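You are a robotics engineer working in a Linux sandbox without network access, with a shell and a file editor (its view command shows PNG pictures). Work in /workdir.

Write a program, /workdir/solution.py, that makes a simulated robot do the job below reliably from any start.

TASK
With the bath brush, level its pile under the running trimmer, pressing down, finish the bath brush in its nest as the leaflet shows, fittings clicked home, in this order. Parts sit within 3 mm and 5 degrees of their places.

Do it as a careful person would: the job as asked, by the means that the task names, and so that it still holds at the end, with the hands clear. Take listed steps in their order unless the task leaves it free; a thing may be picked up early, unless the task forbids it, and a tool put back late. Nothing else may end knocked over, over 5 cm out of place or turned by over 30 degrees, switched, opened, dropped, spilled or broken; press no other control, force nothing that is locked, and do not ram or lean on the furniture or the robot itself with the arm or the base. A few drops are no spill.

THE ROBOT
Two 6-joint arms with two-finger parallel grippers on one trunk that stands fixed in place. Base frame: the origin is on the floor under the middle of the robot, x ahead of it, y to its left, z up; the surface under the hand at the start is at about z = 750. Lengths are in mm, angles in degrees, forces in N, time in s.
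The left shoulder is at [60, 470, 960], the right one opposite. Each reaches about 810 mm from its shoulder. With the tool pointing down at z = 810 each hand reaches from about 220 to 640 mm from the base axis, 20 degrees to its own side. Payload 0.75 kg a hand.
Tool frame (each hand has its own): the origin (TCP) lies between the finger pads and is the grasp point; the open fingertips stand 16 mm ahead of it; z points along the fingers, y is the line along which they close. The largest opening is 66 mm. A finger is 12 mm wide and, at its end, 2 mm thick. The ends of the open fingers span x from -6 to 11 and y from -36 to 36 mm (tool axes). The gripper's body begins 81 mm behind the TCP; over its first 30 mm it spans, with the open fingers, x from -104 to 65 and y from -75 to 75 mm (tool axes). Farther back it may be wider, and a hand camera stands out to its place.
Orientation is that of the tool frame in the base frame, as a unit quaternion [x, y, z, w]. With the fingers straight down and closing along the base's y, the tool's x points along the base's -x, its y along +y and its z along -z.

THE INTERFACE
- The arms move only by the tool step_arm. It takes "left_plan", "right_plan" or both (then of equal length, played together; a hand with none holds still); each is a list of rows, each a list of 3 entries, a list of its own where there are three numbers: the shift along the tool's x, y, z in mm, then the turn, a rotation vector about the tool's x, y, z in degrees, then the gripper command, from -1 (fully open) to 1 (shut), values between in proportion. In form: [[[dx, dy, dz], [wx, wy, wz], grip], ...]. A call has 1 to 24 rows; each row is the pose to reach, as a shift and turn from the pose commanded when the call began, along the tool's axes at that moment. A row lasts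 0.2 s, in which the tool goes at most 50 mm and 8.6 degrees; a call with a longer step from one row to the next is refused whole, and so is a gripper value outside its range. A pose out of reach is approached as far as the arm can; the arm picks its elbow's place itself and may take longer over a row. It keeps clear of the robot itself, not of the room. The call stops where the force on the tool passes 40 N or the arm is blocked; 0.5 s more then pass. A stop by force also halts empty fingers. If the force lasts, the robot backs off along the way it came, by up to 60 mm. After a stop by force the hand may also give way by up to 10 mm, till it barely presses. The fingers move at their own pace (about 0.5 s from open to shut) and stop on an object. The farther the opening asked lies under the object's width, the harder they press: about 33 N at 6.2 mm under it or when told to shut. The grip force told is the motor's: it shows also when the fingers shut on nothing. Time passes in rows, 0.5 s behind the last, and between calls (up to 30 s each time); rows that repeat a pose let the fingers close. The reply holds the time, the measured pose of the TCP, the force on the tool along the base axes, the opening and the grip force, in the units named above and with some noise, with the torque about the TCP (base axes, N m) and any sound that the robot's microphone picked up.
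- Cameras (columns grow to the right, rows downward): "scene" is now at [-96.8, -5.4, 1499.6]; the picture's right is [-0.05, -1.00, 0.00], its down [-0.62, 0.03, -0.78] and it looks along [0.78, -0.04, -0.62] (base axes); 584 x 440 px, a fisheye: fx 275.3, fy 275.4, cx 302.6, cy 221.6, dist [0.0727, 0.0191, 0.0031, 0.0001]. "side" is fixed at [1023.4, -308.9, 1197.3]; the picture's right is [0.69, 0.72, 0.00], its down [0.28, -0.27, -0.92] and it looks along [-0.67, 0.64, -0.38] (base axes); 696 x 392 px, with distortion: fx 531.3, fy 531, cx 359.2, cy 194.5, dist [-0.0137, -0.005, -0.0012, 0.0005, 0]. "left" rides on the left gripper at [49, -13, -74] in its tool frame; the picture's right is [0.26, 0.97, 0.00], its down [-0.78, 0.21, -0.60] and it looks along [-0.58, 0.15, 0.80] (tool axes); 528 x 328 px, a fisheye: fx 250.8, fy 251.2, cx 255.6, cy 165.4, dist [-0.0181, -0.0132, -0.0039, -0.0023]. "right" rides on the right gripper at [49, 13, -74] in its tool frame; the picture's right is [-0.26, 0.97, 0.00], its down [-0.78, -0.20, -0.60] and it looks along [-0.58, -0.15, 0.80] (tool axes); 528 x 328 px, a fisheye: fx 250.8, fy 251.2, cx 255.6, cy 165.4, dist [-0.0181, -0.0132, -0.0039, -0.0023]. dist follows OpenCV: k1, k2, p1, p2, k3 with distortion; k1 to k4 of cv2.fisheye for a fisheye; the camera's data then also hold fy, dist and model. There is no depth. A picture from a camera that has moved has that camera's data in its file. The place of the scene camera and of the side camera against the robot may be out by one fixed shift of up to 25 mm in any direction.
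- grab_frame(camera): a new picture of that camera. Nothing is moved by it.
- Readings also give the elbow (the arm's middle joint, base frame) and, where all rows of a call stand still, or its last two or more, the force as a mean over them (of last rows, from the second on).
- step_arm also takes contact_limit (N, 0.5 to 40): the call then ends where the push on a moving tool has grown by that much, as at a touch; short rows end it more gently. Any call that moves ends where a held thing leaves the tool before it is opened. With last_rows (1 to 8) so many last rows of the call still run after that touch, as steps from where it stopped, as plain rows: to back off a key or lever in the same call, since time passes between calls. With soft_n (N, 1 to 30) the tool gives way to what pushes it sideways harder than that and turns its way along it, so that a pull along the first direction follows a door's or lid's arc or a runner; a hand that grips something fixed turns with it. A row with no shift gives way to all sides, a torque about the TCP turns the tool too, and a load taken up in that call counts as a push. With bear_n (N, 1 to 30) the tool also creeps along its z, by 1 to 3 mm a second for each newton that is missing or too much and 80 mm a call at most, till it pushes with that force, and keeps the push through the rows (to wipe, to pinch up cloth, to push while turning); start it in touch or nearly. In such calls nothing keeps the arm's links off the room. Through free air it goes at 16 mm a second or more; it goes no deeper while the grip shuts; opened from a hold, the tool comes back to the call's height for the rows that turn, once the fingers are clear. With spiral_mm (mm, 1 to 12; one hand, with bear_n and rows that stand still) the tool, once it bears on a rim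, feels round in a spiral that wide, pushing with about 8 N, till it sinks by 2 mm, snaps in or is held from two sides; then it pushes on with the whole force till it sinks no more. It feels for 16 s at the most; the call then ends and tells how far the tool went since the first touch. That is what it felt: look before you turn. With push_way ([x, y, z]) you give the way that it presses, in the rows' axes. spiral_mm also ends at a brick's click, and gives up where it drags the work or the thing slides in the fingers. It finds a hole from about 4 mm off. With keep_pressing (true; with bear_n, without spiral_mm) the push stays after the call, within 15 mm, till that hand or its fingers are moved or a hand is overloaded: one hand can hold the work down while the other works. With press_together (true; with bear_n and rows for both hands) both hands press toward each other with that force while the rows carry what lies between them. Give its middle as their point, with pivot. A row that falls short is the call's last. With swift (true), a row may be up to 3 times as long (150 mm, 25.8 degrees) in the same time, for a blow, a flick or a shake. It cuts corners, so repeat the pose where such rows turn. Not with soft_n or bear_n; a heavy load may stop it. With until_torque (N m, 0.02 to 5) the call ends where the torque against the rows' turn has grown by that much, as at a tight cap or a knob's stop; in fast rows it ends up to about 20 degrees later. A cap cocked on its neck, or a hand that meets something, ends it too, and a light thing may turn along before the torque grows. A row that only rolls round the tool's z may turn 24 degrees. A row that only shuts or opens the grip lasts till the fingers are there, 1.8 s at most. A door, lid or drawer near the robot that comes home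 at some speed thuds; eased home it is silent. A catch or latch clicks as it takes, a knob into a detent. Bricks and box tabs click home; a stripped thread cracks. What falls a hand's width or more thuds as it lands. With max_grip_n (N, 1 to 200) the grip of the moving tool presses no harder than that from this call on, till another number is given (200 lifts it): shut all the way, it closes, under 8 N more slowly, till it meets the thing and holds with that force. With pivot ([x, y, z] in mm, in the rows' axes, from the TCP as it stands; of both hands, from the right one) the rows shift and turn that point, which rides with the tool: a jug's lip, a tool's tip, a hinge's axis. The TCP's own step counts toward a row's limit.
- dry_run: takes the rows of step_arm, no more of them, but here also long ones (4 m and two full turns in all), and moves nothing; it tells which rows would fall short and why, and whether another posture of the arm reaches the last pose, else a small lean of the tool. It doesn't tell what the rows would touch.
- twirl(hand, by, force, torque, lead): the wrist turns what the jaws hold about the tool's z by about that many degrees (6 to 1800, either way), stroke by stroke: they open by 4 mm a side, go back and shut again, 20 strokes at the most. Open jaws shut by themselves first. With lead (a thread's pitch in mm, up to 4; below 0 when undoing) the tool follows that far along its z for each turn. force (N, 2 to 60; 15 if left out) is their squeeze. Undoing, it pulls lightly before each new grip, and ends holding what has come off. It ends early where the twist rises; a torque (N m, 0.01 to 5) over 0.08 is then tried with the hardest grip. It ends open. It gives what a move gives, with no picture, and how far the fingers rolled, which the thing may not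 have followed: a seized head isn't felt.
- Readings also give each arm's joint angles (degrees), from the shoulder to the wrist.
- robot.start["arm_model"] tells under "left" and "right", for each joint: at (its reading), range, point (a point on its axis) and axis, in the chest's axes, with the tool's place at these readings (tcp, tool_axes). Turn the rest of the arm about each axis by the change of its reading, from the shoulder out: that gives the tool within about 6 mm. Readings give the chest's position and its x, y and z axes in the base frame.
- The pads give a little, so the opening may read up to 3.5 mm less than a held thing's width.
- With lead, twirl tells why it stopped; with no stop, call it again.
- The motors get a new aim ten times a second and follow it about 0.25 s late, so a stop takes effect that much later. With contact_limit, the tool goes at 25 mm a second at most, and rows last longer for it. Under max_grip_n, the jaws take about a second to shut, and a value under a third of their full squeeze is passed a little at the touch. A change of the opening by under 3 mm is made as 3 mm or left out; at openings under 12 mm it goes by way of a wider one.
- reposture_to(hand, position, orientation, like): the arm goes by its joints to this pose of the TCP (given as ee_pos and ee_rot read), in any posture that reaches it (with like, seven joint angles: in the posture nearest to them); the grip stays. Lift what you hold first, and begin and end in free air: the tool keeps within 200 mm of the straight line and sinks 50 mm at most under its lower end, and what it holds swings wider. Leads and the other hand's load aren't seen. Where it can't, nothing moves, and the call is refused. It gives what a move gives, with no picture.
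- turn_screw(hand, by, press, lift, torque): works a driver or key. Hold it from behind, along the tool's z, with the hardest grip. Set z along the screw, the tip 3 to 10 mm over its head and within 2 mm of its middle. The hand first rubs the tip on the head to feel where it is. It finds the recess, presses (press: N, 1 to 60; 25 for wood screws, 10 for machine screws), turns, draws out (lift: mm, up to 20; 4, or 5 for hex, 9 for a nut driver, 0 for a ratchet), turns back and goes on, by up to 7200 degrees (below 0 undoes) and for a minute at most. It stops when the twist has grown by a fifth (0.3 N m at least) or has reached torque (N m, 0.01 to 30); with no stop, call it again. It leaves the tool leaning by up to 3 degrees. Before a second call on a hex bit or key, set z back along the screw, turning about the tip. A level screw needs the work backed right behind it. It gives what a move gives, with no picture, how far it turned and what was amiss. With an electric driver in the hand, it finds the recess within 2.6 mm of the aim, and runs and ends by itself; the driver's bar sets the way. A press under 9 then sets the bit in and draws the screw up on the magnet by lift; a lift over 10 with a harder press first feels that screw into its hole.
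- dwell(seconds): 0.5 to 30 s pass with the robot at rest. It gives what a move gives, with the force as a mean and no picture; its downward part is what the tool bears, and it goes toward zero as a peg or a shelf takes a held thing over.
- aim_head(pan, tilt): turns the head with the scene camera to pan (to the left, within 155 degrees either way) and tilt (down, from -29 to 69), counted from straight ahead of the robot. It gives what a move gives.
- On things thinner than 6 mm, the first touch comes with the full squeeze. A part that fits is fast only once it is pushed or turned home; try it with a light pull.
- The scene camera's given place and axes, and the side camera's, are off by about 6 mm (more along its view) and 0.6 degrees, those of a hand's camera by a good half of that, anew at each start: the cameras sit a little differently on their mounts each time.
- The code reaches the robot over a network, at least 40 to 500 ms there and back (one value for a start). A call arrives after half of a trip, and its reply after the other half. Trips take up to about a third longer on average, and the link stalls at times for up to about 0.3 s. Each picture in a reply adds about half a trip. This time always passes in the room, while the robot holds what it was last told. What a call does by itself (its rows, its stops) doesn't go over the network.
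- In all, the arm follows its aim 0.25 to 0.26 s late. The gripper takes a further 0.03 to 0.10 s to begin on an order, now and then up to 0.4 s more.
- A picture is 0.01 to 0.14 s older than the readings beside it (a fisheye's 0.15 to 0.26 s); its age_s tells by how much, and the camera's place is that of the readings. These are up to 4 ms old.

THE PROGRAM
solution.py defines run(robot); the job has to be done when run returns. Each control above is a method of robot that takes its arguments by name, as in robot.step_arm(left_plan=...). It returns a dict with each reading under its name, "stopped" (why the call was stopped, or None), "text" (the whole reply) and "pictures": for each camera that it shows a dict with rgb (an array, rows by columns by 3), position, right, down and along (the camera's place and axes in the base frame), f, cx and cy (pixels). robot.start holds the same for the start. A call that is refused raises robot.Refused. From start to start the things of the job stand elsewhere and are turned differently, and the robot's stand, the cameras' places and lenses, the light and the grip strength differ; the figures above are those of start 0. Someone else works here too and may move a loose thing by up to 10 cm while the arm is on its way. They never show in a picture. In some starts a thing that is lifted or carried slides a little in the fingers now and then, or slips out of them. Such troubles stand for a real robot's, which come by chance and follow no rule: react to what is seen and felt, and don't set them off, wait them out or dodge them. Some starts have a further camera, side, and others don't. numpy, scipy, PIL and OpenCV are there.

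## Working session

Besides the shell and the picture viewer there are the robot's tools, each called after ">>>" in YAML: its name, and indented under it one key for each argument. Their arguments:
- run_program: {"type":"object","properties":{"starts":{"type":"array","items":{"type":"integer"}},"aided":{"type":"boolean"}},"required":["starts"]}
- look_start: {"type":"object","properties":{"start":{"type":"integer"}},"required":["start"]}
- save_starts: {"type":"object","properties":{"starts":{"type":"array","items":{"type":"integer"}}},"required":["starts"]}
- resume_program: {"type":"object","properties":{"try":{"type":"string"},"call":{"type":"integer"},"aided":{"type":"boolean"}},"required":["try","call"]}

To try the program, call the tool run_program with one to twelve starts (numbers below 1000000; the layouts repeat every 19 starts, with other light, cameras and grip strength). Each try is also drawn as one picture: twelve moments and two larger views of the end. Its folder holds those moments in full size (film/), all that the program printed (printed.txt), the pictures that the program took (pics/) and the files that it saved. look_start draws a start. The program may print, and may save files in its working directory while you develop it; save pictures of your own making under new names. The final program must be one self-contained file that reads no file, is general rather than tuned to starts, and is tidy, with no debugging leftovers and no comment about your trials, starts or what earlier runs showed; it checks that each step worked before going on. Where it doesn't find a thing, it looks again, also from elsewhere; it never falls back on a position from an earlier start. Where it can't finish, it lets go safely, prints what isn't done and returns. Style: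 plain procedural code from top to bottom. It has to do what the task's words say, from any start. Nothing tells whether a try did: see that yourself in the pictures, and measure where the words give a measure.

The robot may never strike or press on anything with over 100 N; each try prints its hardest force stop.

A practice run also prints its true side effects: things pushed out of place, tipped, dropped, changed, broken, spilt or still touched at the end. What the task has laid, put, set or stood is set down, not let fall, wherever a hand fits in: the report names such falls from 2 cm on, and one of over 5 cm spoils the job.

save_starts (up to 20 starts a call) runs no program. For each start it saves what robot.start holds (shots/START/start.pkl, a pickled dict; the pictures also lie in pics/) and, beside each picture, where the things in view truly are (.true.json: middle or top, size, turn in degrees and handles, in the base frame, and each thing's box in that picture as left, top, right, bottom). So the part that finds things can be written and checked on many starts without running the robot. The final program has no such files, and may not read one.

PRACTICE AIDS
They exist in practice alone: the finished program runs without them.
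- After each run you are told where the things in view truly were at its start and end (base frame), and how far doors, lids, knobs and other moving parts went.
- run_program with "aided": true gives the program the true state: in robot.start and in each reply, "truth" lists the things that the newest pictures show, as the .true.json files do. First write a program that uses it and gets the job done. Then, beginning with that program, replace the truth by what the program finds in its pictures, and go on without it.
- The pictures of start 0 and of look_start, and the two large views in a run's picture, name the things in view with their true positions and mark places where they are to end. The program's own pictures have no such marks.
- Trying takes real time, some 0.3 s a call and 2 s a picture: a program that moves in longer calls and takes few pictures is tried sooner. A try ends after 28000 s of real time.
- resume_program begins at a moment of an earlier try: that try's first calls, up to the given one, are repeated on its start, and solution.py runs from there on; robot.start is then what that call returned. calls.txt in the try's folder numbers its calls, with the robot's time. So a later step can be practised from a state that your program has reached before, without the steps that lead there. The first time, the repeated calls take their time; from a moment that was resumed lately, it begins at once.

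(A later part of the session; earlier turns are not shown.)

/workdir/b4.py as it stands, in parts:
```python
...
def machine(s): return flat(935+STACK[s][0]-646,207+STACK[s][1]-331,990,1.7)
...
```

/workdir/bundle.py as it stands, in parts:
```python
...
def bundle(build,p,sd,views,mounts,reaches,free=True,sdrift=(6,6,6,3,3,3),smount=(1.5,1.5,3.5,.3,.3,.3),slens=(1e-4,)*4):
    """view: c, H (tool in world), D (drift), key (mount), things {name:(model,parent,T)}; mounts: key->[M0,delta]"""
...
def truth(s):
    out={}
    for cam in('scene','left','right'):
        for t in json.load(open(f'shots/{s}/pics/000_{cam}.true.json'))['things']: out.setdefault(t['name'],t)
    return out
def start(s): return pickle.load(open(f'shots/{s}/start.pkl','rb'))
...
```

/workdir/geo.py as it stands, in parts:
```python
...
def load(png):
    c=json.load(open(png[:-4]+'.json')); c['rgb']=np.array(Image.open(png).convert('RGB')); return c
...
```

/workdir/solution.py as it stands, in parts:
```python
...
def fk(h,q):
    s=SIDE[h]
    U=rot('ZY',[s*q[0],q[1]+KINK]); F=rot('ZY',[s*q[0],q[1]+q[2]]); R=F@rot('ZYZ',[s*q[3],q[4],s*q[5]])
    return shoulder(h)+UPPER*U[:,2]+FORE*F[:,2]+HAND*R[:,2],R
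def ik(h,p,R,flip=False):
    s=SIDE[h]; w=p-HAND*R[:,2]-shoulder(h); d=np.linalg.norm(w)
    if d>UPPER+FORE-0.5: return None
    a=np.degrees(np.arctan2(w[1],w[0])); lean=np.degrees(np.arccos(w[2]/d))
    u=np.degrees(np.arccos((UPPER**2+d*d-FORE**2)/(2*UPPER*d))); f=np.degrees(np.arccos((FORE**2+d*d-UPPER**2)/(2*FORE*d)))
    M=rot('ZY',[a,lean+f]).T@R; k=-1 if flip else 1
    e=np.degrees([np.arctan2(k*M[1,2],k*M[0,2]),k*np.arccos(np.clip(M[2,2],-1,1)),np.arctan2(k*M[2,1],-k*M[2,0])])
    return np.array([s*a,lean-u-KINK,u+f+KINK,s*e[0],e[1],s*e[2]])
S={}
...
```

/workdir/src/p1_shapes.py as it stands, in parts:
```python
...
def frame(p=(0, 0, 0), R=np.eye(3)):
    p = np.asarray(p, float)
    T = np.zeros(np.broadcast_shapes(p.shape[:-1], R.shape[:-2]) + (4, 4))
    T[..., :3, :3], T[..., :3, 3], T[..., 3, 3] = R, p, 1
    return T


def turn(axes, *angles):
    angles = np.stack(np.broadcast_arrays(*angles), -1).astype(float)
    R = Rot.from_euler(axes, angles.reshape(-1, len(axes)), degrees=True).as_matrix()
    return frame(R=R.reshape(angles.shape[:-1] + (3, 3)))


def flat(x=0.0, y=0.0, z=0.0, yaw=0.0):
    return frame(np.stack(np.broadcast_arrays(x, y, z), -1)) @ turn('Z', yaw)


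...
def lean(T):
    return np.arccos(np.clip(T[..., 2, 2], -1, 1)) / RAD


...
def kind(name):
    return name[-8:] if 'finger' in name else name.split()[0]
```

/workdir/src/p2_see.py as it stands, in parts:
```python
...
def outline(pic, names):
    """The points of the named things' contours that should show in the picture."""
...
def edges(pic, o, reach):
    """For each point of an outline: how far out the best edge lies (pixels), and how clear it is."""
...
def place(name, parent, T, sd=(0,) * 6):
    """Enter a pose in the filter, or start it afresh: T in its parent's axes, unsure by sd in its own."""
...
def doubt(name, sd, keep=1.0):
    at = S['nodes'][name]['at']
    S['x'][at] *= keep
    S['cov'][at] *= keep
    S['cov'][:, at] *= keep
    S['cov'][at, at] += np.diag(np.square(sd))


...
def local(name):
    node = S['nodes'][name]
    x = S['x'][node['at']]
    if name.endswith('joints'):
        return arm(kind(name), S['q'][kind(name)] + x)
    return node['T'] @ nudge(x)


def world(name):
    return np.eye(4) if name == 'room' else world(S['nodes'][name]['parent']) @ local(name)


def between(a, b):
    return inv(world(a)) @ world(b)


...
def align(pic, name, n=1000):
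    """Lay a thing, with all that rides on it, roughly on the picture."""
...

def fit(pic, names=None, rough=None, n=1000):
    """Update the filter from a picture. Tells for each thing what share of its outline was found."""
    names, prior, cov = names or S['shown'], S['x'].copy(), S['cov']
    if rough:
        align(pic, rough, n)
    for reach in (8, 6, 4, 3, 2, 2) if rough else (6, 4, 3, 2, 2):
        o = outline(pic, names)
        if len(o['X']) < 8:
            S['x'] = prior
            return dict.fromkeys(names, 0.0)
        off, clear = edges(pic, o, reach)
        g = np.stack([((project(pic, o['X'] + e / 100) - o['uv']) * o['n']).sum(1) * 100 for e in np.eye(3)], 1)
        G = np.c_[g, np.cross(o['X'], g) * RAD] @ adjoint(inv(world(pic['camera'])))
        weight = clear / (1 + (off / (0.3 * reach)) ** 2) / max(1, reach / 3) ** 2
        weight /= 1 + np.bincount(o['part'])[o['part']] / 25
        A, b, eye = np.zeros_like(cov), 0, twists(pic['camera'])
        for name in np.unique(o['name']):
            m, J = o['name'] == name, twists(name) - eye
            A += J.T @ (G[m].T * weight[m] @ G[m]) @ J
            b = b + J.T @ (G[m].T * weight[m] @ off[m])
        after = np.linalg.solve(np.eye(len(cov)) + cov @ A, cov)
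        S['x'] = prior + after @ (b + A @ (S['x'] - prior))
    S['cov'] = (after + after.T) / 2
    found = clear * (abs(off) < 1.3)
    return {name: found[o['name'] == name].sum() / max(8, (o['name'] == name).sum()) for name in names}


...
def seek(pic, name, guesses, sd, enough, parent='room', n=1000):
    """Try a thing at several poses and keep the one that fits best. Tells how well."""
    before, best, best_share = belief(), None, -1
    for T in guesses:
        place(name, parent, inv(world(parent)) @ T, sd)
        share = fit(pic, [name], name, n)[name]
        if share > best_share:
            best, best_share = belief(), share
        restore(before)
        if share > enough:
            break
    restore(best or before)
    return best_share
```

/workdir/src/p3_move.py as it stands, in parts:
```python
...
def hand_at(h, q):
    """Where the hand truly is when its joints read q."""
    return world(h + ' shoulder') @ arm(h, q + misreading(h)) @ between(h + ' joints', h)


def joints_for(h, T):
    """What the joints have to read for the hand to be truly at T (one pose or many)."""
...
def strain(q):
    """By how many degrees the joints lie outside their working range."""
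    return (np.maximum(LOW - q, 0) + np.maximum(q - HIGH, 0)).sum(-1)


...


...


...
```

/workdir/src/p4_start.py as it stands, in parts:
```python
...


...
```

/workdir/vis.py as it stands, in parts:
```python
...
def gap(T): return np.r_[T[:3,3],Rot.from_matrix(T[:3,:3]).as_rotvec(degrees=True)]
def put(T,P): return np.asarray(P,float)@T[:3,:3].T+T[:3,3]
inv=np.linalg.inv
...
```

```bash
    return np.r_[f / RAD, np.cross(point, f)] @ jacobian(h, q + misreading(h)) / STIFF


def note_pose(h, T, q):
    """Take over a reading of the tool's pose; it is finer than the joints' own readings q."""
    J, w = jacobian(h, q), np.array([1, 1, 1, 0.3, 0.3, 0.3])
    miss = gap(inv(S['nodes'][h + ' shoulder']['T'] @ arm(h, q)) @ T)
    q = q + np.linalg.solve(J.T * w @ J + 0.02 * np.eye(6), J.T * w @ miss)
    keep = np.exp(-norm(q - S['q'].get(h, q)) / 60 - 0.01)
    doubt(h, np.sqrt(1 - keep ** 2) * np.array([1, 1, 1, 0.25, 0.25, 0.25]), keep)
    S['q'][h] = q


def note(reply):
    S['reply'] = reply
    for h in HANDS:
        T = frame(reply[h + '_ee_pos'], Rot.from_quat(reply[h + '_ee_rot']).as_matrix())
        note_pose(h, T, np.delete(reply[h + '_joint angles'], 2))
        for sign, side in (('-', -1), ('+', 1)):
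            place(f'{h} finger {sign}', h, flat(y=side * width(h) / 2), (0.1, 0.4, 0.1, 0.2, 0.1, 0.1))


def width(h):
    return S['reply'][h + '_width']


def play(h, commands, **options):
    """Send joint commands, one for each row. False if the arm was stopped."""
    poses = arm(h, np.array(commands))
    for i in range(0, len(poses), 24):
        steps = [gap(T) for T in inv(S['aim'][h]) @ poses[i:i + 24]]
        rows = [[d[:3].tolist(), d[3:].tolist(), S['grip'][h]] for d in steps]
        note(S['robot'].step_arm(**{h + '_plan': rows}, **options))
        S['aim'][h] = poses[i:i + 24][-1]
        if S['reply']['stopped'] or 'out of reach' in S['reply']['text']:
            S['aim'][h] = arm(h, S['q'][h])
            return False
    return True


def paced(h, path, speed):
    """A joint path cut into rows that start and end softly; speed is a share of the fastest."""
    T = arm(h, path)
    turned = Rot.from_matrix((inv(T[:-1]) @ T[1:])[:, :3, :3]).magnitude() / RAD
    step = np.max([norm(np.diff(T[:, :3, 3], axis=0), axis=1) / 42, turned / 7.5,
                   abs(np.diff(path, axis=0)).max(1) / 9], axis=0)
    done = np.r_[0, np.cumsum(step / speed + 1e-6)]
    pace = np.ones(1) if done[-1] < 0.5 else np.r_[0.5, np.ones(int(done[-1] - 0.25)), 0.55, 0.2]
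    at = np.cumsum(pace) / pace.sum() * done[-1]
    return np.stack([np.interp(at, done, joint) for joint in path.T], 1)


def drive(h, path, speed=1.0, push=None, point=(0, 0, TIP), hold=1):
    """Make the joints read along the path, while the tool pushes with a force (room axes) at a point."""
    last, way, commands = S['q'][h], np.zeros(6), []
    rows = paced(h, np.vstack([last, path]), speed)
    S['lag'][h] *= np.exp(-abs(rows[-1] - last) / 30)
    for q in rows:
        moved = abs(q - last) > 0.05
        way, last = np.where(moved, np.sign(q - last), way), np.where(moved, q, last)
        command = q - sag(h, q) - S['lag'][h] + STICK * way
        commands.append(command if push is None else command + give(h, q, push, point))
    commands += [commands[-1]] * hold
    jump = gap(inv(S['aim'][h]) @ arm(h, commands[0]))
    extra = int(max(norm(jump[:3]) / 45, norm(jump[3:]) / 8))
    start = joints_for(h, world(h + ' shoulder') @ S['aim'][h] @ between(h + ' joints', h)) + misreading(h)
    free = play(h, list(np.linspace(start, commands[0], extra + 2)[1:-1]) + commands)
    if free and push is None:
        S['lag'][h] = np.clip(S['lag'][h] + (S['q'][h] - rows[-1]) * abs(way), -1.2, 1.2)
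    return free


def line(h, *poses):
    """The joint path that takes the hand straight from pose to pose."""
    start, steps = world(h), []
    for T in poses:
        steps += [start @ nudge(gap(inv(start) @ T) * t) for t in np.linspace(0.1, 1, 10)]
        start = T
    path = joints_for(h, np.array(steps))
    if strain(path).max() > strain(S['q'][h]) + 5:
        raise Trouble(f'the {h} arm cannot reach')
    return path


def settle(h, T, within=0.6, tries=4):
    """Correct the hand till it stands at T."""
    for _ in range(tries):
        miss = gap(inv(T @ up(TIP)) @ world(h) @ up(TIP))
        if norm(miss * (1, 1, 0.7, 0.5, 0.5, 0.5)) < within:
            break
        drive(h, line(h, T), 0.3)


def jaws(h, opening, **options):
    """Open or shut the fingers, with no push left on the arm."""
    S['grip'][h] = float(np.clip(1 - opening / 33, -1, 1))
    q = S['q'][h]
    play(h, [q - sag(h, q) - S['lag'][h]] * 3, **options)


# ---------------------------------------------------------------- keeping clear

FINGER_BALLS = np.array([[5, 1, 9, 3], [0, 1, 9, 3], [6, 3, -1, 4], [-3, 3, -1, 4], [7, 7, -13, 6], [-6, 6, -13, 6],
                         [8, 11, -27, 8], [-9, 9, -27, 8], [10, 15, -44, 12], [-13, 13, -44, 11],
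                         [13, 15, -58, 13], [-15, 15, -58, 13], [0, 15, -75, 20]], float)
BODY_BALLS = np.array([[0, y, -97, 23] for y in (-58, -30, 0, 30, 58)] + [[0, 0, z, 36] for z in (-130, -165, -200)]
                      + [[-83, 0, -104, 31], [-50, 0, -125, 22]], float)
PART_BALLS = {'brush': [[x, y, z, 14] for z in (14, 33) for x, y, _ in ring(31, 0, n=8)]
                       + [[x, y, 9, 9] for x in range(57, 196, 26) for y in (-8, 8)],
              'grip': [[x, y, 5.5, 5.5] for x in (-36, 0, 36) for y in (-7, 7)]}


def held(h):
    return next((name for name in LAID_OUT if S['nodes'].get(name, {}).get('parent') == h), None)


def obstacles(without=()):
    """The faces of all bulk in the room, ten for each body."""
    bodies = []
    for name in ['room'] + S['shown']:
        if name not in without and not any(rides_on(name, h) for h in HANDS):
            back = inv(world(name))
            bodies += [np.resize(part['planes'], (10, 4)) @ back for part in BULK[kind(name)]]
    return np.float32(bodies).transpose(1, 0, 2)


def hand_balls(h, opening, name=None, T=None):
    """Balls (x, y, z, radius) that fill the hand, and the part that it holds at T."""
    one = FINGER_BALLS + (0, opening / 2, 0, 0)
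    balls = [BODY_BALLS, one, one * (1, -1, 1, 1), [[49, 13 * SIDE[h], -74, 22]]]
    if name:
        part = np.array(PART_BALLS.get(name, [[0, 0, 4, 4]]), float)
        balls.append(np.c_[put(T, part[:, :3]), part[:, 3]])
    return np.vstack(balls)


def clearance(h, q, balls, faces):
    """The least room round the hand and forearm, for each of many sets of joint angles."""
    T, true = hand_at(h, q), q + misreading(h)
    elbow = (world(h + ' shoulder') @ turn('ZY', SIDE[h] * true[:, 0], true[:, 1] + KINK)) @ (0, 0, UPPER, 1)
    t = np.linspace(0, 0.9, 10)
    fore = elbow[..., None] * (1 - t) + (T @ (0, 0, -WRIST, 1))[..., None] * t
    P = np.concatenate([T @ np.c_[balls[:, :3], np.ones(len(balls))].T, fore], 2)
    P = np.float32(P.transpose(1, 0, 2).reshape(4, -1))
    outside = faces[0] @ P
    for face in faces[1:]:
        np.maximum(outside, face @ P, out=outside)
    return (outside.min(0).reshape(len(q), -1) - np.r_[balls[:, 3], 34, np.full(9, 25)]).min(1)


def route(h, start, goal):
    """A joint path, bent as far as is needed to keep clear of the room."""
    name, t = held(h), np.linspace(0, 1, 25)
    opening = max(width(h), 33 * (1 - S['grip'][h]))
    balls, faces = hand_balls(h, opening, name, name and local(name)), obstacles()
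    straight = np.linspace(start, goal, len(t))
    waves = np.sin(np.pi * np.outer(t, (1, 2, 3))) / (1, 2, 3)
    ends = clearance(h, straight[[0, -1]], balls, faces)
    climb = min(150, norm(goal - start))
    wanted = np.minimum(25, np.minimum(ends[0] + climb * t, ends[1] + climb * (1 - t)) - 2)
    bends = np.zeros((1, 3, 6))
    for k in range(14):
        paths = straight + waves @ bends
        short = np.maximum(wanted - clearance(h, paths.reshape(-1, 6), balls, faces).reshape(-1, len(t)), 0)
        cost = norm(np.diff(paths, axis=1), axis=2).sum(1) + (short ** 2).sum(1) / 3 + 10 * strain(paths).sum(1)
        order = np.argsort(cost)[:5]
        if short[order[0]].max() < 5 and (k == 0 or k > 4):
            break
        fresh = S['rng'].normal(size=(45, 3, 6)) * (1, 1, 1, 0.5, 1, 0.5) * (2 + climb / 12) * 0.85 ** k
        bends = np.vstack([bends[order], S['rng'].choice(bends[order], 45) + fresh])
    if (wanted - short[order[0]]).min() < min(3, ends.min() - 5):
        raise Trouble(f'no free way for the {h} arm')
    return paths[order[0]]


def travel(h, T, speed=1.0, rise=0):
    """Go to a pose through free air, after rising straight up by so much."""
    first = line(h, up(rise) @ world(h)) if rise else S['q'][h][None]
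    goal = joints_for(h, T)
    if strain(goal) > 4:
        raise Trouble(f'the {h} arm cannot reach')
    if not drive(h, np.vstack([first, route(h, first[-1], goal)]), speed):
        raise Trouble(f'the {h} arm was stopped on its way')


E
cat > p4_start.py <<'E'
# ---------------------------------------------------------------- the first look round

REST = np.array([80, -35, 110, 0, 95, 60.0])


def wake(robot):
    """Start the filter, and draw both arms back out of the picture."""
    S.update(robot=robot, nodes={}, x=np.zeros(0), cov=np.zeros((0, 0)), shown=[], q={}, aim={},
             grip=dict.fromkeys(HANDS, -1.0), lag={h: np.zeros(6) for h in HANDS}, rng=np.random.default_rng(0))
    start = robot.start
    place('scene camera', 'room', camera_pose(start['pictures']['scene']), (14, 14, 14, 0.5, 0.5, 0.5))
    for h in HANDS:
        tool = frame(start[h + '_ee_pos'], Rot.from_quat(start[h + '_ee_rot']).as_matrix())
        place(h + ' shoulder', 'room', flat(60, -470 * SIDE[h], 960), (2, 2, 2, 0.2, 0.2, 0))
        place(h + ' joints', h + ' shoulder', None, (1.3, 1.5, 2.5, 2.8, 2.5, 3))
        place(h + ' flange', h + ' joints', np.eye(4), (1.5, 1.5, 2, 0.3, 0.3, 0))
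        place(h, h + ' flange', np.eye(4), (1, 1, 1, 0.25, 0.25, 0.25))
        place(h + ' camera', h, inv(tool) @ camera_pose(start['pictures'][h]), (1.4, 1.4, 3.5, 0.3, 0.3, 0.3))
    note(start)
    for h in HANDS:
        # The joints' errors largely cancel at the fingertips.
        J = (adjoint(inv(world(h))) @ twists(h))[:3]
        S['cov'] -= S['cov'] @ J.T @ inv(J @ S['cov'] @ J.T + 50 * np.eye(3)) @ J @ S['cov']
        T = up(max(20, 1090 - world(h)[2, 3])) @ world(h)
        note(robot.reposture_to(hand=h, position=T[:3, 3].tolist(), like=list(start[h + '_joint angles']),
                                orientation=Rot.from_matrix(T[:3, :3]).as_quat().tolist()))
        S['aim'][h] = inv(world(h + ' shoulder')) @ T
        drive(h, np.linspace(S['q'][h], REST, 20), hold=0)


def rest(h):
    if abs(S['q'][h] - REST).max() > 5:
        travel(h, hand_at(h, REST))


def survey():
    """Find the board, the trimmer and the leaflet with the head's camera."""
    for pan, tilt in ((12, 44), (0, 52), (28, 40), (-20, 44)):
        note(S['robot'].aim_head(pan=pan, tilt=tilt))
        before, pic = belief(), picture('scene')
        boards = [T @ turn('Z', yaw) for T in patches(pic, 'wood', BOARD_Z) for yaw in (0, 180)]
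        if seek(pic, 'board', boards, (15, 15, 0, 0, 0, 3), 0.72) > 0.45:
            trimmers = [flat(*T[:2, 3] - (0, y), TRIMMER_Z)
                        for T in patches(pic, 'green', TRIMMER_Z + 60) for y in (270, 190)]
            if seek(pic, 'trimmer', trimmers, (45, 45, 1, 0.1, 0.1, 4), 0.5, n=2000) > 0.42:
                break
        restore(before)
    else:
        raise Trouble('the board or the trimmer is not to be seen')
    x, y = world('board')[:2, 3]
    beside = flat(x - 95, y + 500, BENCH_Z)
    if seek(pic, 'leaflet', [beside] * 2, (25, 30, 0, 0, 0, 5), 0.5) < 0.25:
        place('leaflet', 'room', beside @ flat(y=-20))
    for name, spot in LAID_OUT.items():
        place(name, 'board', flat(*spot), (1, 1, 0.1, 0.1, 0.1, 1))
    fit(pic, [name for name in S['shown'] if 'finger' not in name])


E
cd .. ; cat > off1.py <<'E'
import pickle,time,sys,json
exec(''.join(open(f'src/{f}.py').read() for f in('p1_shapes','p2_see','p3_move','p4_start')))
np.set_printoptions(precision=1,suppress=True,linewidth=200)
from b4 import machine
import bundle
class R:
    def __init__(s,n): s.start=pickle.load(open(f'shots/{n}/start.pkl','rb'))
    def __getattr__(s,k): return lambda **kw: s.start
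_seek=seek
def seek(pic,name,*a,**k):
    t=time.time(); r=_seek(pic,name,*a,**k); print('  ',name,round(r,2),gap(world(name))[[0,1,5]] if name in S['nodes'] else None,round(time.time()-t,1),end=''); return r
for n in range(19):
    wake(R(n)); print(n,bundle.truth(n)['work board']['centre'][:2],machine(n)[:2,3],end='')
    try: survey()
    except Trouble as e: print(e)
    print()
E
sed -i 's/for pan, tilt in ((12, 44), (0, 52), (28, 40), (-20, 44)):/for pan, tilt in ((12, 44), (0, 52), (28, 40), (-20, 44)):/' src/p4_start.py; OMP_NUM_THREADS=1 python off1.py 2>&1 | cut -c1-230
```

```text
0 [414.0, 163.0] [935. 207.]   board 0.79 [418.61 190.02 -88.37] 0.2   trimmer 0.77 [945.44 247.01   2.83] 0.2   leaflet 0.67 [329.82 685.47  -0.69] 0.0
1 [323.0, 70.0] [835. 107.]   board 0.61 [342.35  69.12 -88.32] 0.7   trimmer 0.54 [864.92 120.44   2.42] 0.5   leaflet 0.68 [248.76 568.64   2.67] 0.1
2 [363.0, 40.0] [885.  57.]   board 0.71 [356.96  77.45 -91.84] 0.7   trimmer 0.35 [495.54 -85.94  -2.03] 0.9   board 0.71 [356.92  77.45 -91.84] 0.7   trimmer 0.35 [496.64 -85.56  -1.73] 0.9   board 0.71 [356.96  77.43 -91.84] 0.

3 [352.0, 76.0] [885. 107.]   board 0.43 [318.78 166.56  90.43] 0.7   board 0.41 [317.41 196.05  90.6 ] 0.7   board 0.44 [318.99 167.24  90.43] 0.7   board 0.42 [317.78 195.64  90.62] 0.7the board or the trimmer is not to be seen

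4 [362.0, 100.0] [885. 107.]   board 0.74 [359.66 123.28 -85.84] 0.5   trimmer 0.3 [340.63 -65.74  -3.74] 1.2   board 0.74 [359.7  123.27 -85.84] 0.5   trimmer 0.31 [339.47 -65.61  -3.94] 1.2   board 0.74 [359.69 123.27 -85.84] 0.

5 [397.0, -58.0] [935.   7.]   board 0.75 [396.81 -49.64 -88.87] 0.5   trimmer 0.54 [939.57  19.12   1.81] 0.2   leaflet 0.73 [304.11 468.46   6.57] 0.1
6 [394.0, 68.0] [935. 107.]   board 0.42 [378.75 166.11  90.35] 0.6   board 0.41 [378.58 174.28  90.37] 0.6   board 0.73 [405.96 131.24 -90.18] 0.5   trimmer 0.66 [945.   170.47   1.98] 0.2   leaflet 0.93 [317.75 613.68  -4.96] 0.
7 [398.0, 27.0] [935.  57.]   board 0.74 [405.17  35.9  -91.98] 0.5   trimmer 0.56 [950.63  72.09   1.88] 0.2   leaflet 0.92 [316.16 530.95   1.55] 0.0
8 [354.0, 45.0] [885. 107.]   board 0.18 [369.77   5.31  80.87] 0.7   board 0.2 [365.04   5.76  76.51] 0.7   board 0.19 [368.7    3.81  80.87] 0.7   board 0.19 [ 403.31 -122.01   -5.42] 0.7the board or the trimmer is not to be see

9 [318.0, 139.0] [835. 157.]   board 0.61 [349.78 134.72 -90.82] 0.6   trimmer 0.26 [383.92 -76.64  -5.09] 1.2   board 0.63 [349.92 134.71 -90.89] 0.6   trimmer 0.3 [378.75 -60.37  -4.6 ] 1.3   board 0.62 [349.81 134.72 -90.85] 0.

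10 [394.0, 13.0] [935.  57.]   board 0.76 [402.7   40.5  -89.52] 0.4   trimmer 0.3 [533.87 -85.82  -6.69] 1.2   board 0.76 [402.7   40.51 -89.53] 0.4   trimmer 0.33 [528.46 -30.26  -1.7 ] 1.1   board 0.76 [402.69  40.5  -89.52] 0.

11 [404.0, 98.0] [935. 157.]   board 0.55 [408.65 111.73 -93.73] 0.7   trimmer 0.3 [533.53  -7.72   2.16] 1.2   board 0.6 [408.97 111.67 -93.84] 0.7   trimmer 0.33 [490.63 111.9   -3.94] 1.2   board 0.56 [408.65 111.76 -93.74] 0.7

12 [346.0, 32.0] [885. 107.]   board 0.18 [ 366.8   -14.77 -110.74] 0.6   board 0.18 [ 356.17   -6.93 -102.7 ] 0.6   board 0.18 [353.25 257.09  78.37] 0.6   board 0.17 [ 354.5    -8.41 -103.06] 0.6the board or the trimmer is not t

13 [315.0, 139.0] [835. 157.]   board 0.53 [325.84 141.33 -90.94] 0.7   trimmer 0.3 [475.08 -36.87  -0.25] 1.1   board 0.54 [325.8  141.34 -90.93] 0.7   trimmer 0.3 [489.3  108.89  -3.58] 1.0   board 0.54 [325.95 141.35 -90.97] 0.

14 [366.0, -29.0] [885.  57.]   board 0.76 [368.5   -7.39 -88.91] 0.2   trimmer 0.58 [889.63  76.49   1.42] 0.2   leaflet 0.6 [296.17 505.68   3.18] 0.0
15 [315.0, 112.0] [835. 157.]   board 0.58 [317.95 125.26  89.6 ] 0.5   trimmer 0.35 [337.1  308.44  -1.26] 0.9   board 0.58 [318.   125.26  89.61] 0.5   trimmer 0.35 [338.05 358.55  -1.22] 0.9   board 0.58 [318.15 125.27  89.66] 

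16 [356.0, 80.0] [885. 107.]   board 0.77 [364.69  82.85 -92.77] 0.3   trimmer 0.6 [898.12 111.94   1.39] 0.1   leaflet 0.6 [254.47 582.16   0.2 ] 0.0
17 [344.0, -54.0] [885.   7.]   board 0.77 [347.44 -25.48  89.74] 0.1   trimmer 0.65 [888.6   33.18   1.51] 0.1   leaflet 0.95 [253.71 491.72  -0.69] 0.0
18 [399.0, 159.0] [935. 157.]   board 0.56 [407.32 107.16  89.31] 0.5   trimmer 0.7 [946.24 111.33   1.51] 0.1   leaflet 0.74 [317.24 588.73   0.15] 0.0
```

```bash
cd /workdir/src && python - <<'E'
s=open('p2_see.py').read()
s=s.replace('''def fit(pic, names=None, rough=None, n=1000):''','''def fit(pic, names=None, rough=None, n=1000, loosen=(0,) * 6):''')
s=s.replace('''    names, prior, cov = names or S['shown'], S['x'].copy(), S['cov']
    if rough:
        align(pic, rough, n)
''','''    names, prior, cov = names or S['shown'], S['x'].copy(), S['cov']
    if rough:
        align(pic, rough, n)
        doubt(rough, loosen)
''')
s=s.replace("share = fit(pic, [name], name, n)[name]","share = fit(pic, [name], name, n, 5 * np.array(sd))[name]")
open('p2_see.py','w').write(s)
E
cat > p5_job.py <<'E'
# ---------------------------------------------------------------- taking and setting down

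# Where a part is held, how far up the fingers, how wide it is there, by which step the hand
# may be turned round it, and by which turn it looks the same again.
GRASP = {'brush': ((78, 0, 10), 6, 34, 180, 360), 'grip': ((0, 0, 8), 4.5, 24, 180, 180),
         'rivet': ((0, 0, 25.3), 5, 12, 15, 15), 'pad': ((0, 0, 15.7), 4.5, 20, 15, 15),
         'eyelet': ((0, 0, 19.9), 5, 18, 15, 15), 'loop': ((0, 0, 24.5), 7, 4, 180, 180)}


def grasp_pose(point, bite, yaw, tilt):
    return flat(*point, yaw) @ turn('Y', 180 - tilt) @ frame((-2.3, 0, bite - TIP))


def awkwardness(h, T, opening, faces):
    """How badly each of many poses suits the arm, and its joint angles."""
    q, balls = joints_for(h, T), hand_balls(h, opening)
    balls[:, 3] += np.clip(-0.15 * balls[:, 2], -3, 14)
    return (20 * strain(q) + lean(T) + np.maximum(60 - q[:, 2], 0) ** 2 / 15 + 20 * abs(np.sin(q[:, 3] * RAD))
            + 10 * np.maximum(-clearance(h, q, balls, faces), 0) - 8 * T[:, 2, 0]), q


def choose(name, goal):
    """The hand, its grasp, and the turn of the goal that suit both the taking and the putting."""
    point, bite, across, step, alike = GRASP[kind(name)]
    yaw, tilt = (a.ravel() for a in np.meshgrid(np.arange(0, 360, step), np.arange(-40, 41, 8)))
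    G, faces, options = grasp_pose(point, bite, yaw, tilt), obstacles([name]), []
    for h in HANDS:
        (a, qa), (b, qb) = (awkwardness(h, T @ G, across + 16, faces) for T in (world(name), goal))
        cost = 0.6 * a[:, None] + b + 0.05 * abs(qa[:, None] - qb).max(2) + 0.04 * abs(qa - S['q'][h]).max(1)[:, None]
        cost[(tilt[:, None] != tilt) | ((yaw[:, None] - yaw) % alike != 0)] = np.inf
        i, j = np.unravel_index(cost.argmin(), cost.shape)
        options.append((cost[i, j], h, G[i], turn('Z', yaw[j] - yaw[i])))
    return min(options, key=lambda option: option[0])[1:]


def look(h, rough=None):
    if held(h):
        doubt(held(h), (0.3, 0.3, 0.3, 1, 1, 0.3))
    return fit(picture(h), rough=rough)


def other(h):
    return HANDS[h == 'left']


def take(h, name, G):
    across = GRASP[kind(name)][2]
    rest(other(h))
    S['grip'][h] = 1 - (across + 22) / 33
    travel(h, up(45) @ world(name) @ G)
    look(h, 'board')
    drive(h, line(h, up(3) @ world(name) @ G), 0.5)
    look(h)
    settle(h, world(name) @ G, 1.0)
    T = between(h, name)
    jaws(h, 0)
    point = GRASP[kind(name)][0]
    place(name, h, flat(y=-put(T, point)[1]) @ T, (0.6, 0.6, 0.5, 1, 1, 1))
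    look(h)


def let_go(h, name, parent):
    place(name, parent, between(parent, name), (1, 1, 1, 1, 1, 1))
    jaws(h, GRASP[kind(name)][2] + 14)
    drive(h, line(h, up(25) @ world(h)), 0.5)
    look(h)


E
cat > dev.py <<'E'
# ---------------------------------------------------------------- development only
import pickle, time, traceback, base64, zlib, os
from PIL import Image
np.set_printoptions(precision=1, suppress=True, linewidth=220)
D = dict(n=0, log=[], states={}, pics={})
def say(*a): print(f"[{D['n']} {S.get('reply',{}).get('clock',0):.0f}s]", *a)
def extra(r): return ' | '.join(l[:260] for l in r['text'].split('\n') if l and not l.startswith(('left_','right_','chest','head','clock','stops so far')) and 'joints allow' not in l)
class Spy:
    def __init__(s, robot): s.r = robot; s.start = robot.start; s.Refused = robot.Refused
    def __getattr__(s, k):
        def call(**kw):
            D['states'][D['n']] = zlib.compress(pickle.dumps({a: ({x: y for x, y in b.items() if x != 'pictures'} if a == 'reply' else b) for a, b in S.items() if a != 'robot'}), 1)
            r = getattr(s.r, k)(**kw); D['n'] += 1
            D['log'].append((D['n'], k, kw, {a: b for a, b in r.items() if a != 'pictures'}))
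            if k == 'grab_frame': D['pics'][D['n']] = r['pictures'][kw['camera']]
            elif extra(r): say('   TEXT', extra(r))
            if 'truth' in r: D['truth'] = r['truth']
            return r
        return call
def overlay(pic, tag=''):
    o = outline(pic, S['shown']); off, w = edges(pic, o, 2); k = 2
    im = cv2.resize(np.ascontiguousarray(pic['rgb']), None, fx=k, fy=k, interpolation=cv2.INTER_CUBIC)
    for i, p in enumerate(o['uv']):
        cv2.circle(im, tuple(np.round(((p + .5) * k - .5) * 8).astype(int)), 7, (0, 255, 0) if abs(off[i]) < 1.3 and w[i] > .3 else (255, 0, 255), -1, cv2.LINE_AA, 3)
    Image.fromarray(im).save(f"fit{D['n']:03d}{tag}.jpg", quality=88)
_look = look
def look(h, *a, **k):
    global picture
    keep = picture
    def picture(c): D['pic'] = keep(c); return D['pic']
    try: r = _look(h, *a, **k)
    finally: picture = keep
    overlay(D['pic']); say('look', h[0], ' '.join(f"{k[0] + k[-1]}{v:.2f}" for k, v in r.items() if v > 0), ('held %s' % gap(turn('Y', 180) @ local(held(h)))) if held(h) else '')
    return r
_drive = drive
def drive(h, path, *a, **k):
    r = _drive(h, path, *a, **k); q = np.atleast_2d(path)[-1]
    D['log'].append((D['n'], 'drive', h, q, S['q'][h].copy(), S['aim'][h].copy(), k.get('push')))
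    say('drive', h[0], put(world(h), (0, 0, TIP)), 'miss', put(world(h), (0, 0, TIP)) - put(hand_at(h, q), (0, 0, TIP)), 'dq', np.round((S['q'][h] - q) * 100).astype(int), 'F', np.array(S['reply'][h + '_ft_force']), 'w', width(h), 'q', S['q'][h].round().astype(int), *(['push', np.array(k['push'])] if k.get('push') is not None else []))
    return r
_jaws = jaws
def jaws(h, *a, **k):
    p = put(world(h), (0, 0, TIP)); _jaws(h, *a, **k); say('jaws', a, k, width(h), S['reply'][h + '_finger_force'], 'moved', put(world(h), (0, 0, TIP)) - p)
_seek = seek
def seek(pic, name, *a, **k):
    r = _seek(pic, name, *a, **k); say('seek', name, round(r, 2), gap(world(name)) if name in S['nodes'] else None)
    if name in S['nodes']: overlay(pic)
    return r
_run = globals().get('run')
def run(robot):
    robot = Spy(robot)
    try:
        if 'STATE' in globals():
            S.update(pickle.loads(zlib.decompress(base64.b64decode(STATE))), robot=robot); D['n'] = CALL
        (globals().get('trial') or _run)(robot)
    except Exception: print(traceback.format_exc())
    pickle.dump({k: D[k] for k in ('log', 'states', 'pics')}, open('dev.pkl', 'wb'))
    print(' ' * 3000)
E
cat > ../build.py <<'E'
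"""build.py [final | trial.py | -] [try call]"""
import sys,glob,pickle,base64
a=sys.argv[1:]
s=''.join(open(f).read() for f in sorted(glob.glob('/workdir/src/p[0-9]*.py')))
if a[:1]==['final']: s=s.rstrip()+'\n'
else:
    s+='\n'+open('/workdir/src/dev.py').read()
    if a and a[0]!='-': s+=open(a[0]).read()
    if len(a)>2: s+=f"\nCALL={a[2]}\nSTATE={base64.b64encode(pickle.load(open(f'/workdir/runs/{a[1]}/dev.pkl','rb'))['states'][int(a[2])])!r}\n"
compile(s,'solution.py','exec'); open('/workdir/solution.py','w').write(s)
E
cat > ../x1.py <<'E'
def trial(robot):
    wake(robot); survey()
    name='brush'
    h,G,spin=choose(name,world('board')@NEST); say(h,gap(G)); take(h,name,G)
    T=lambda dz: up(dz)@world('board')@NEST@inv(local(name))
    travel(h,T(16),0.6,rise=30); look(h); settle(h,T(10),0.8); say(gap(inv(NEST)@between('board',name)))
    drive(h,line(h,T(-1)),0.1); let_go(h,name,'board'); say('brush',gap(inv(NEST)@between('board',name)))
    name='grip'; seat=flat(GRIP_X,0,HANDLE_TOP)
    h,G,spin=choose(name,world('brush')@seat); say(h,gap(G)); take(h,name,G)
    T=lambda dz: up(dz)@world('brush')@seat@spin@inv(local(name))
    travel(h,T(16),0.8,rise=30); look(h); drive(h,line(h,T(5)),.3); look(h); settle(h,T(4),0.6); say(gap(inv(seat@spin)@between('brush',name)))
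    drive(h,line(h,T(-1)),0.1); say(gap(inv(seat@spin)@between('brush',name)))
    for f in(4,10,16):
        drive(h,S['q'][h],push=(0,0,-f)); say(gap(inv(seat@spin)@between('brush',name)))
    let_go(h,name,'brush'); say('grip',gap(inv(seat@spin)@between('brush',name)))
    name='rivet 1'; seat=flat(GRIP_X-RIVET_PITCH,0,29)
    h,G,spin=choose(name,world('brush')@seat@up(-20)); say(h,gap(G)); take(h,name,G)
    travel(h,T(16),0.8,rise=30); look(h); drive(h,line(h,T(4)),.3); look(h); settle(h,T(2.5),0.6); say(gap(inv(seat)@between('brush',name)@inv(spin)))
    for dz in(-3,-8,-14,-19):
        drive(h,line(h,T(dz)),0.1); say(gap(inv(seat)@between('brush',name)@inv(spin)))
    look(h)
    for f in(4,8,12,16,20):
        drive(h,S['q'][h],push=(0,0,-f)); say(gap(inv(seat)@between('brush',name)@inv(spin)))
    look(h)
    let_go(h,name,'brush'); say(name,gap(inv(seat)@between('brush',name)@inv(spin)))
    S['robot'].dwell(seconds=0.5)
E
cd ..; cat > fake.py <<'E'
"""kinematic stand-in: checks the program for crashes and planning failures, with no vision"""
import pickle,sys,time,json,os
import numpy as np
from b4 import machine
import bundle
src=open('solution.py').read(); os.makedirs('/tmp/fake',exist_ok=True)
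for n in map(int,sys.argv[2:]):
    g={}; exec(compile(src,'solution.py','exec'),g); S=g['S']; flat=g['flat']
    class R:
        Refused=RuntimeError
        def __init__(s):
            s.start=pickle.load(open(f'/workdir/shots/{n}/start.pkl','rb')); s.r=dict(s.start,text='')
            s.T={h:g['frame'](s.r[h+'_ee_pos'],g['Rot'].from_quat(s.r[h+'_ee_rot']).as_matrix()) for h in g['HANDS']}
        def set(s,h,T,dt):
            import kin
            s.T[h]=T; q=kin.ik(h,T[:3,3],T[:3,:3]); assert q is not None
            q=S.pop('want',q); p,M=kin.fk(h,q)
            s.r=dict(s.r,**{h+'_ee_pos':p,h+'_ee_rot':g['Rot'].from_matrix(M).as_quat(),h+'_joint angles':np.insert(q,2,0),'clock':s.r['clock']+dt}); return s.r
        def reposture_to(s,hand,position,orientation,like): return s.set(hand,g['frame'](position,g['Rot'].from_quat(orientation).as_matrix()),1.5)
        def step_arm(s,**kw):
            h='left' if 'left_plan' in kw else 'right'; rows=kw[h+'_plan']; P=[np.eye(4)]+[g['nudge'](np.r_[r[0],r[1]]) for r in rows]; json.dumps(rows)
            for a,b in zip(P,P[1:]):
                d=g['gap'](np.linalg.inv(a)@b); assert np.linalg.norm(d[:3])<=50 and np.linalg.norm(d[3:])<=8.6,d
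            s.r[h+'_width']=max(33*(1-rows[-1][2]),S.get('fakew',0))
            return s.set(h,s.T[h]@P[-1],.2*len(rows)+.8)
        def dwell(s,**k): return s.r
    b=bundle.truth(n)['work board']
    def survey():
        g['place']('board','room',flat(*b['centre'][:2],766,b['yaw'])); g['place']('trimmer','room',machine(n)); g['place']('leaflet','room',flat(b['centre'][0]-90,b['centre'][1]+485,750,2))
        for k,v in g['LAID_OUT'].items(): g['place'](k,'board',flat(*v))
    g['survey']=survey; g['look']=lambda h,*a,**k: dict.fromkeys(S['shown'],.9)
    d0=g['_drive']
    def dr(h,path,*a,**k):
        r=d0(h,path,*a,**k); S['want']=np.atleast_2d(path)[-1]; g['note'](robot.set(h,robot.T[h],0)); return r
    g['_drive']=dr
    if sys.argv[1]=='q': g['drive']=dr; g['jaws']=g['_jaws']
    t0=g['take']
    def take(h,name,*a,**k): S['fakew']=g['GRASP'][g['kind'](name)][2]; return t0(h,name,*a,**k)
    g['take']=take
    robot=R(); os.chdir('/tmp/fake'); t=time.time(); print('== layout',n); g['print']=lambda *a,**k: print(*a,**k) if str(a[0]).strip() else None; g['run'](robot); print('cpu',round(time.time()-t,1),'clock',round(robot.r['clock'])); os.chdir('/workdir')
E
python build.py x1.py && OMP_NUM_THREADS=1 python fake.py v 0 | cut -c1-200;  OMP_NUM_THREADS=1 python fake.py q 5 15 | cut -c1-200
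```

```text
== layout 0
[2 4s] drive l [  95.3  269.7 1108.1] miss [-0. -0.  0.] dq [0 0 0 0 0 0] F [-0.2 -0.7  0.8] w 66.0 q [ 80 -35 110   0  95  60]
[4 9s] drive r [  95.3 -269.7 1108.1] miss [-0.  0.  0.] dq [0 0 0 0 0 0] F [-0.1 -0.6 -0.6] w 66.0 q [ 80 -35 110   0  95  60]
[4 9s] left [  80.7   -0.    16.8 -169.1    0.    61.6]
[5 13s] drive l [464.8 256.  817.9] miss [-0. -0.  0.] dq [0 0 0 0 0 0] F [-0.2 -0.7  0.8] w 56.0 q [ 41  49  66 -29  93 138]
[6 15s] drive l [464.8 256.  775.9] miss [-0.  0. -0.] dq [0 0 0 0 0 0] F [-0.2 -0.7  0.8] w 56.0 q [ 41  54  66 -29  89 140]
[7 16s] drive l [464.8 256.  772.9] miss [-0. -0. -0.] dq [0 0 0 0 0 0] F [-0.2 -0.7  0.8] w 56.0 q [ 41  54  66 -29  89 140]
[8 18s] jaws (0,) {} 34 0.0 moved [-2.8 -1.4  2. ]
[9 20s] drive l [357.6 254.7 788.9] miss [-0. -0.  0.] dq [0 0 0 0 0 0] F [-0.2 -0.7  0.8] w 34 q [ 50  40  92 -24  82 151]
[10 22s] drive l [357.6 254.7 782.9] miss [-0.  0.  0.] dq [0 0 0 0 0 0] F [-0.2 -0.7  0.8] w 34 q [ 50  41  92 -24  81 152]
[10 22s] [ 0. -0. 10.  0. -0.  0.]
[11 24s] drive l [357.6 254.7 771.9] miss [ 0. -0. -0.] dq [0 0 0 0 0 0] F [-0.2 -0.7  0.8] w 34 q [ 50  42  92 -24  80 152]
[12 25s] jaws (48,) {} 48.0 0.0 moved [-0.6  3.   1.9]
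[13 27s] drive l [357.  257.8 798.8] miss [-0.  0.  0.] dq [0 0 0 0 0 0] F [-0.2 -0.7  0.8] w 48.0 q [ 49  39  92 -24  83 151]
[13 27s] brush [ 0. -0. -1. -0.  0. -0.]
[13 27s] left [ -5.6   0.   14.8 176.1  -0.   37.4]
[14 30s] drive l [361.7  17.5 814. ] miss [ 0. -0.  0.] dq [0 0 0 0 0 0] F [-0.2 -0.7  0.8] w 46.0 q [ 51  35  88  23  40 126]
[15 32s] drive l [361.7  17.5 772. ] miss [0. 0. 0.] dq [0 0 0 0 0 0] F [-0.2 -0.7  0.8] w 46.0 q [ 51  40  88  26  35 122]
[16 33s] drive l [361.7  17.5 769. ] miss [-0.  0.  0.] dq [0 0 0 0 0 0] F [-0.2 -0.7  0.8] w 46.0 q [ 51  40  88  26  35 122]
[17 34s] jaws (0,) {} 24 0.0 moved [ 0.4 -4.9  6.7]
[19 43s] drive l [358.5 202.6 802. ] miss [ 0. -0. -0.] dq [0 0 0 0 0 0] F [-0.2 -0.7  0.8] w 24 q [ 50  35  91 -16  74 -32]
[20 45s] drive l [358.5 202.6 791. ] miss [-0. -0.  0.] dq [0 0 0 0 0 0] F [-0.2 -0.7  0.8] w 24 q [ 50  36  91 -16  72 -32]
[21 46s] drive l [358.5 202.6 790. ] miss [-0.  0.  0.] dq [0 0 0 0 0 0] F [-0.2 -0.7  0.8] w 24 q [ 50  36  91 -16  72 -32]
[21 46s] [ 0. -0.  4.  0. -0. -0.]
[22 48s] drive l [358.5 202.6 785. ] miss [-0.  0.  0.] dq [0 0 0 0 0 0] F [-0.2 -0.7  0.8] w 24 q [ 50  37  91 -16  72 -32]
[22 48s] [ 0. -0. -1. -0. -0.  0.]
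[23 49s] drive l [358.5 202.6 785. ] miss [ 0. -0. -0.] dq [0 0 0 0 0 0] F [-0.2 -0.7  0.8] w 24 q [ 50  37  91 -16  72 -32] push [ 0  0 -4]
[23 49s] [-0. -0. -1. -0.  0.  0.]
[24 50s] drive l [358.5 202.6 785. ] miss [ 0.  0. -0.] dq [0 0 0 0 0 0] F [-0.2 -0.7  0.8] w 24 q [ 50  37  91 -16  72 -32] push [  0   0 -10]
[24 50s] [ 0. -0. -1.  0.  0.  0.]
[25 51s] drive l [358.5 202.6 785. ] miss [-0.  0.  0.] dq [0 0 0 0 0 0] F [-0.2 -0.7  0.8] w 24 q [ 50  37  91 -16  72 -32] push [  0   0 -16]
[25 51s] [ 0. -0. -1. -0.  0.  0.]
[26 53s] jaws (38,) {} 38.0 0.0 moved [ 3.9 -1.9  4.7]
[27 54s] drive l [362.4 200.7 814.6] miss [0. 0. 0.] dq [0 0 0 0 0 0] F [-0.2 -0.7  0.8] w 38.0 q [ 49  34  90 -15  75 -33]
[27 54s] grip [ 0. -0. -1. -0.  0.  0.]
[27 54s] left [   3.5   -6.    29.9  -71.6 -124.   -26.1]
[28 57s] drive l [431.9  69.  831. ] miss [ 0. -0. -0.] dq [0 0 0 0 0 0] F [-0.2 -0.7  0.8] w 34.0 q [ 62  48  66 -42  73 -72]
[29 59s] drive l [431.9  69.  789. ] miss [ 0. -0.  0.] dq [0 0 0 0 0 0] F [-0.2 -0.7  0.8] w 34.0 q [ 62  52  67 -43  70 -69]
[30 60s] drive l [431.9  69.  786. ] miss [ 0. -0.  0.] dq [0 0 0 0 0 0] F [-0.2 -0.7  0.8] w 34.0 q [ 62  52  67 -43  70 -68]
[31 62s] jaws (0,) {} 12 0.0 moved [ 3.6 -1.2  6.2]
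[32 67s] drive l [357.  231.3 830. ] miss [-0.  0.  0.] dq [0 0 0 0 0 0] F [-0.2 -0.7  0.8] w 12 q [ 40  44  74  -3 102  -3]
[33 69s] drive l [357.  231.3 818. ] miss [ 0.  0. -0.] dq [0 0 0 0 0 0] F [-0.2 -0.7  0.8] w 12 q [ 40  45  74  -3 101  -3]
[34 70s] drive l [357.  231.3 816.5] miss [0. 0. 0.] dq [0 0 0 0 0 0] F [-0.2 -0.7  0.8] w 12 q [ 40  46  74  -3 100  -3]
[34 70s] [-0.  -0.   2.5  0.   0.   0. ]
[35 72s] drive l [357.  231.3 811. ] miss [-0. -0.  0.] dq [0 0 0 0 0 0] F [-0.2 -0.7  0.8] w 12 q [ 40  46  74  -3 100  -3]
[35 72s] [ 0. -0. -3.  0. -0. -0.]
[36 73s] drive l [357.  231.3 806. ] miss [ 0. -0. -0.] dq [0 0 0 0 0 0] F [-0.2 -0.7  0.8] w 12 q [40 47 74 -2 99 -3]
[36 73s] [ 0.  0. -8.  0. -0. -0.]
[37 75s] drive l [357.  231.3 800. ] miss [ 0. -0. -0.] dq [0 0 0 0 0 0] F [-0.2 -0.7  0.8] w 12 q [40 47 74 -2 99 -3]
[37 75s] [ -0.   0. -14.  -0.   0.   0.]
[38 77s] drive l [357.  231.3 795. ] miss [ 0. -0.  0.] dq [0 0 0 0 0 0] F [-0.2 -0.7  0.8] w 12 q [40 48 74 -2 98 -3]
[38 77s] [ -0.   0. -19.   0.  -0.   0.]
[39 78s] drive l [357.  231.3 795. ] miss [ 0. -0. -0.] dq [0 0 0 0 0 0] F [-0.2 -0.7  0.8] w 12 q [40 48 74 -2 98 -3] push [ 0  0 -4]
[39 78s] [ -0.   0. -19.   0.  -0.   0.]
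[40 79s] drive l [357.  231.3 795. ] miss [-0. -0.  0.] dq [0 0 0 0 0 0] F [-0.2 -0.7  0.8] w 12 q [40 48 74 -2 98 -3] push [ 0  0 -8]
[40 79s] [ -0.  -0. -19.   0.   0.   0.]
[41 80s] drive l [357.  231.3 795. ] miss [-0.  0.  0.] dq [0 0 0 0 0 0] F [-0.2 -0.7  0.8] w 12 q [40 48 74 -2 98 -3] push [  0   0 -12]
[41 80s] [ -0.  -0. -19.   0.   0.   0.]
[42 82s] drive l [357.  231.3 795. ] miss [-0.  0.  0.] dq [0 0 0 0 0 0] F [-0.2 -0.7  0.8] w 12 q [40 48 74 -2 98 -3] push [  0   0 -16]
[42 82s] [ -0.  -0. -19.   0.   0.   0.]
[43 83s] drive l [357.  231.3 795. ] miss [ 0. -0. -0.] dq [0 0 0 0 0 0] F [-0.2 -0.7  0.8] w 12 q [40 48 74 -2 98 -3] push [  0   0 -20]
[43 83s] [ -0.  -0. -19.  -0.   0.  -0.]
[44 84s] jaws (26,) {} 26.0 0.0 moved [ 1.9 -3.7  4.3]
[45 86s] drive l [358.8 227.6 824.3] miss [ 0. -0. -0.] dq [0 0 0 0 0 0] F [-0.2 -0.7  0.8] w 26.0 q [ 40  45  73  -3 101  -4]
[45 86s] rivet 1 [ -0.  -0. -19.  -0.   0.  -0.]
cpu 0.7 clock 86
== layout 5
[4 9s] left [ 72.3   0.   14.7 173.   -0.   49.6]
[10 22s] [ 0. -0. 10. -0. -0.  0.]
[13 27s] brush [ 0. -0. -1.  0.  0. -0.]
[13 27s] right [   7.2    0.    13.    -0.  -140.    -0. ]
[21 47s] [-0.  0.  4. -0.  0. -0.]
[22 48s] [-0. -0. -1. -0. -0.  0.]
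[23 50s] [-0.  0. -1.  0.  0. -0.]
[24 51s] [-0.  0. -1.  0.  0. -0.]
[25 52s] [-0.  0. -1.  0.  0. -0.]
[27 55s] grip [-0.  0. -1.  0.  0. -0.]
[27 55s] right [   3.5    6.    29.9   71.6 -124.    26.1]
[34 68s] [ 0.   0.   2.5 -0.  -0.  -0. ]
[35 70s] [ 0.  0. -3.  0.  0. -0.]
[36 72s] [ 0. -0. -8.  0.  0.  0.]
[37 74s] [ -0.   0. -14.  -0.   0.  -0.]
[38 75s] [ -0.   0. -19.  -0.  -0.   0.]
[39 76s] [ -0.   0. -19.  -0.   0.   0.]
[40 78s] [ -0.   0. -19.  -0.   0.   0.]
[41 79s] [ -0.   0. -19.  -0.   0.  -0.]
[42 80s] [ -0.   0. -19.  -0.   0.  -0.]
[43 81s] [ -0.   0. -19.  -0.   0.   0.]
Traceback (most recent call last):
  File "solution.py", line 912, in run
    (globals().get('trial') or _run)(robot)
    ~~~~~~~~~~~~~~~~~~~~~~~~~~~~~~~~^^^^^^^
  File "solution.py", line 940, in trial
    let_go(h,name,'brush'); say(name,gap(inv(seat)@between('brush',name)@inv(spin)))
    ~~~~~~^^^^^^^^^^^^^^^^
  File "solution.py", line 852, in let_go
    jaws(h, GRASP[kind(name)][2] + 14)
    ~~~~^^^^^^^^^^^^^^^^^^^^^^^^^^^^^^
  File "solution.py", line 643, in jaws
    play(h, [q - sag(h, q) - S['lag'][h]] * 3, **options)
    ~~~~^^^^^^^^^^^^^^^^^^^^^^^^^^^^^^^^^^^^^^^^^^^^^^^^^
  File "solution.py", line 578, in play
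    note(S['robot'].step_arm(**{h + '_plan': rows}, **options))
         ~~~~~~~~~~~~~~~~~~~^^^^^^^^^^^^^^^^^^^^^^^^^^^^^^^^^^
  File "solution.py", line 870, in call
    r = getattr(s.r, k)(**kw); D['n'] += 1
  File "/workdir/fake.py", line 23, in step_arm
    d=g['gap'](np.linalg.inv(a)@b); assert np.linalg.norm(d[:3])<=50 and np.linalg.norm(d[3:])<=8.6,d
                                           ^^^^^^^^^^^^^^^^^^^^^^^^^^^^^^^^^^^^^^^^^^^^^^^^^^^^^^^^
AssertionError: [ 53.4  22.9 -30.3  -5.7  11.8   2.6]

cpu 0.6 clock 81
== layout 15
Traceback (most recent call last):
  File "solution.py", line 912, in run
    (globals().get('trial') or _run)(robot)
    ~~~~~~~~~~~~~~~~~~~~~~~~~~~~~~~~^^^^^^^
  File "solution.py", line 917, in trial
    wake(robot); survey()
    ~~~~^^^^^^^
  File "solution.py", line 755, in wake
    note(robot.reposture_to(hand=h, position=T[:3, 3].tolist(), like=list(start[h + '_joint angles']),
         ~~~~~~~~~~~~~~~~~~^^^^^^^^^^^^^^^^^^^^^^^^^^^^^^^^^^^^^^^^^^^^^^^^^^^^^^^^^^^^^^^^^^^^^^^^^^^
  File "solution.py", line 870, in call
    r = getattr(s.r, k)(**kw); D['n'] += 1
  File "/workdir/fake.py", line 19, in reposture_to
    def reposture_to(s,hand,position,orientation,like): return s.set(hand,g['frame'](position,g['Rot'].from_quat(orientation).as_matrix()),1.5)
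                                                               ~~~~~^^^^^^^^^^^^^^^^^^^^^^^^^^^^^^^^^^^^^^^^^^^^^^^^^^^^^^^^^^^^^^^^^^^^^^^^^^^
  File "/workdir/fake.py", line 16, in set
    s.T[h]=T; q=kin.ik(h,T[:3,3],T[:3,:3]); assert q is not None
                                                   ^^^^^^^^^^^^^
AssertionError

cpu 0.0 clock 4
```

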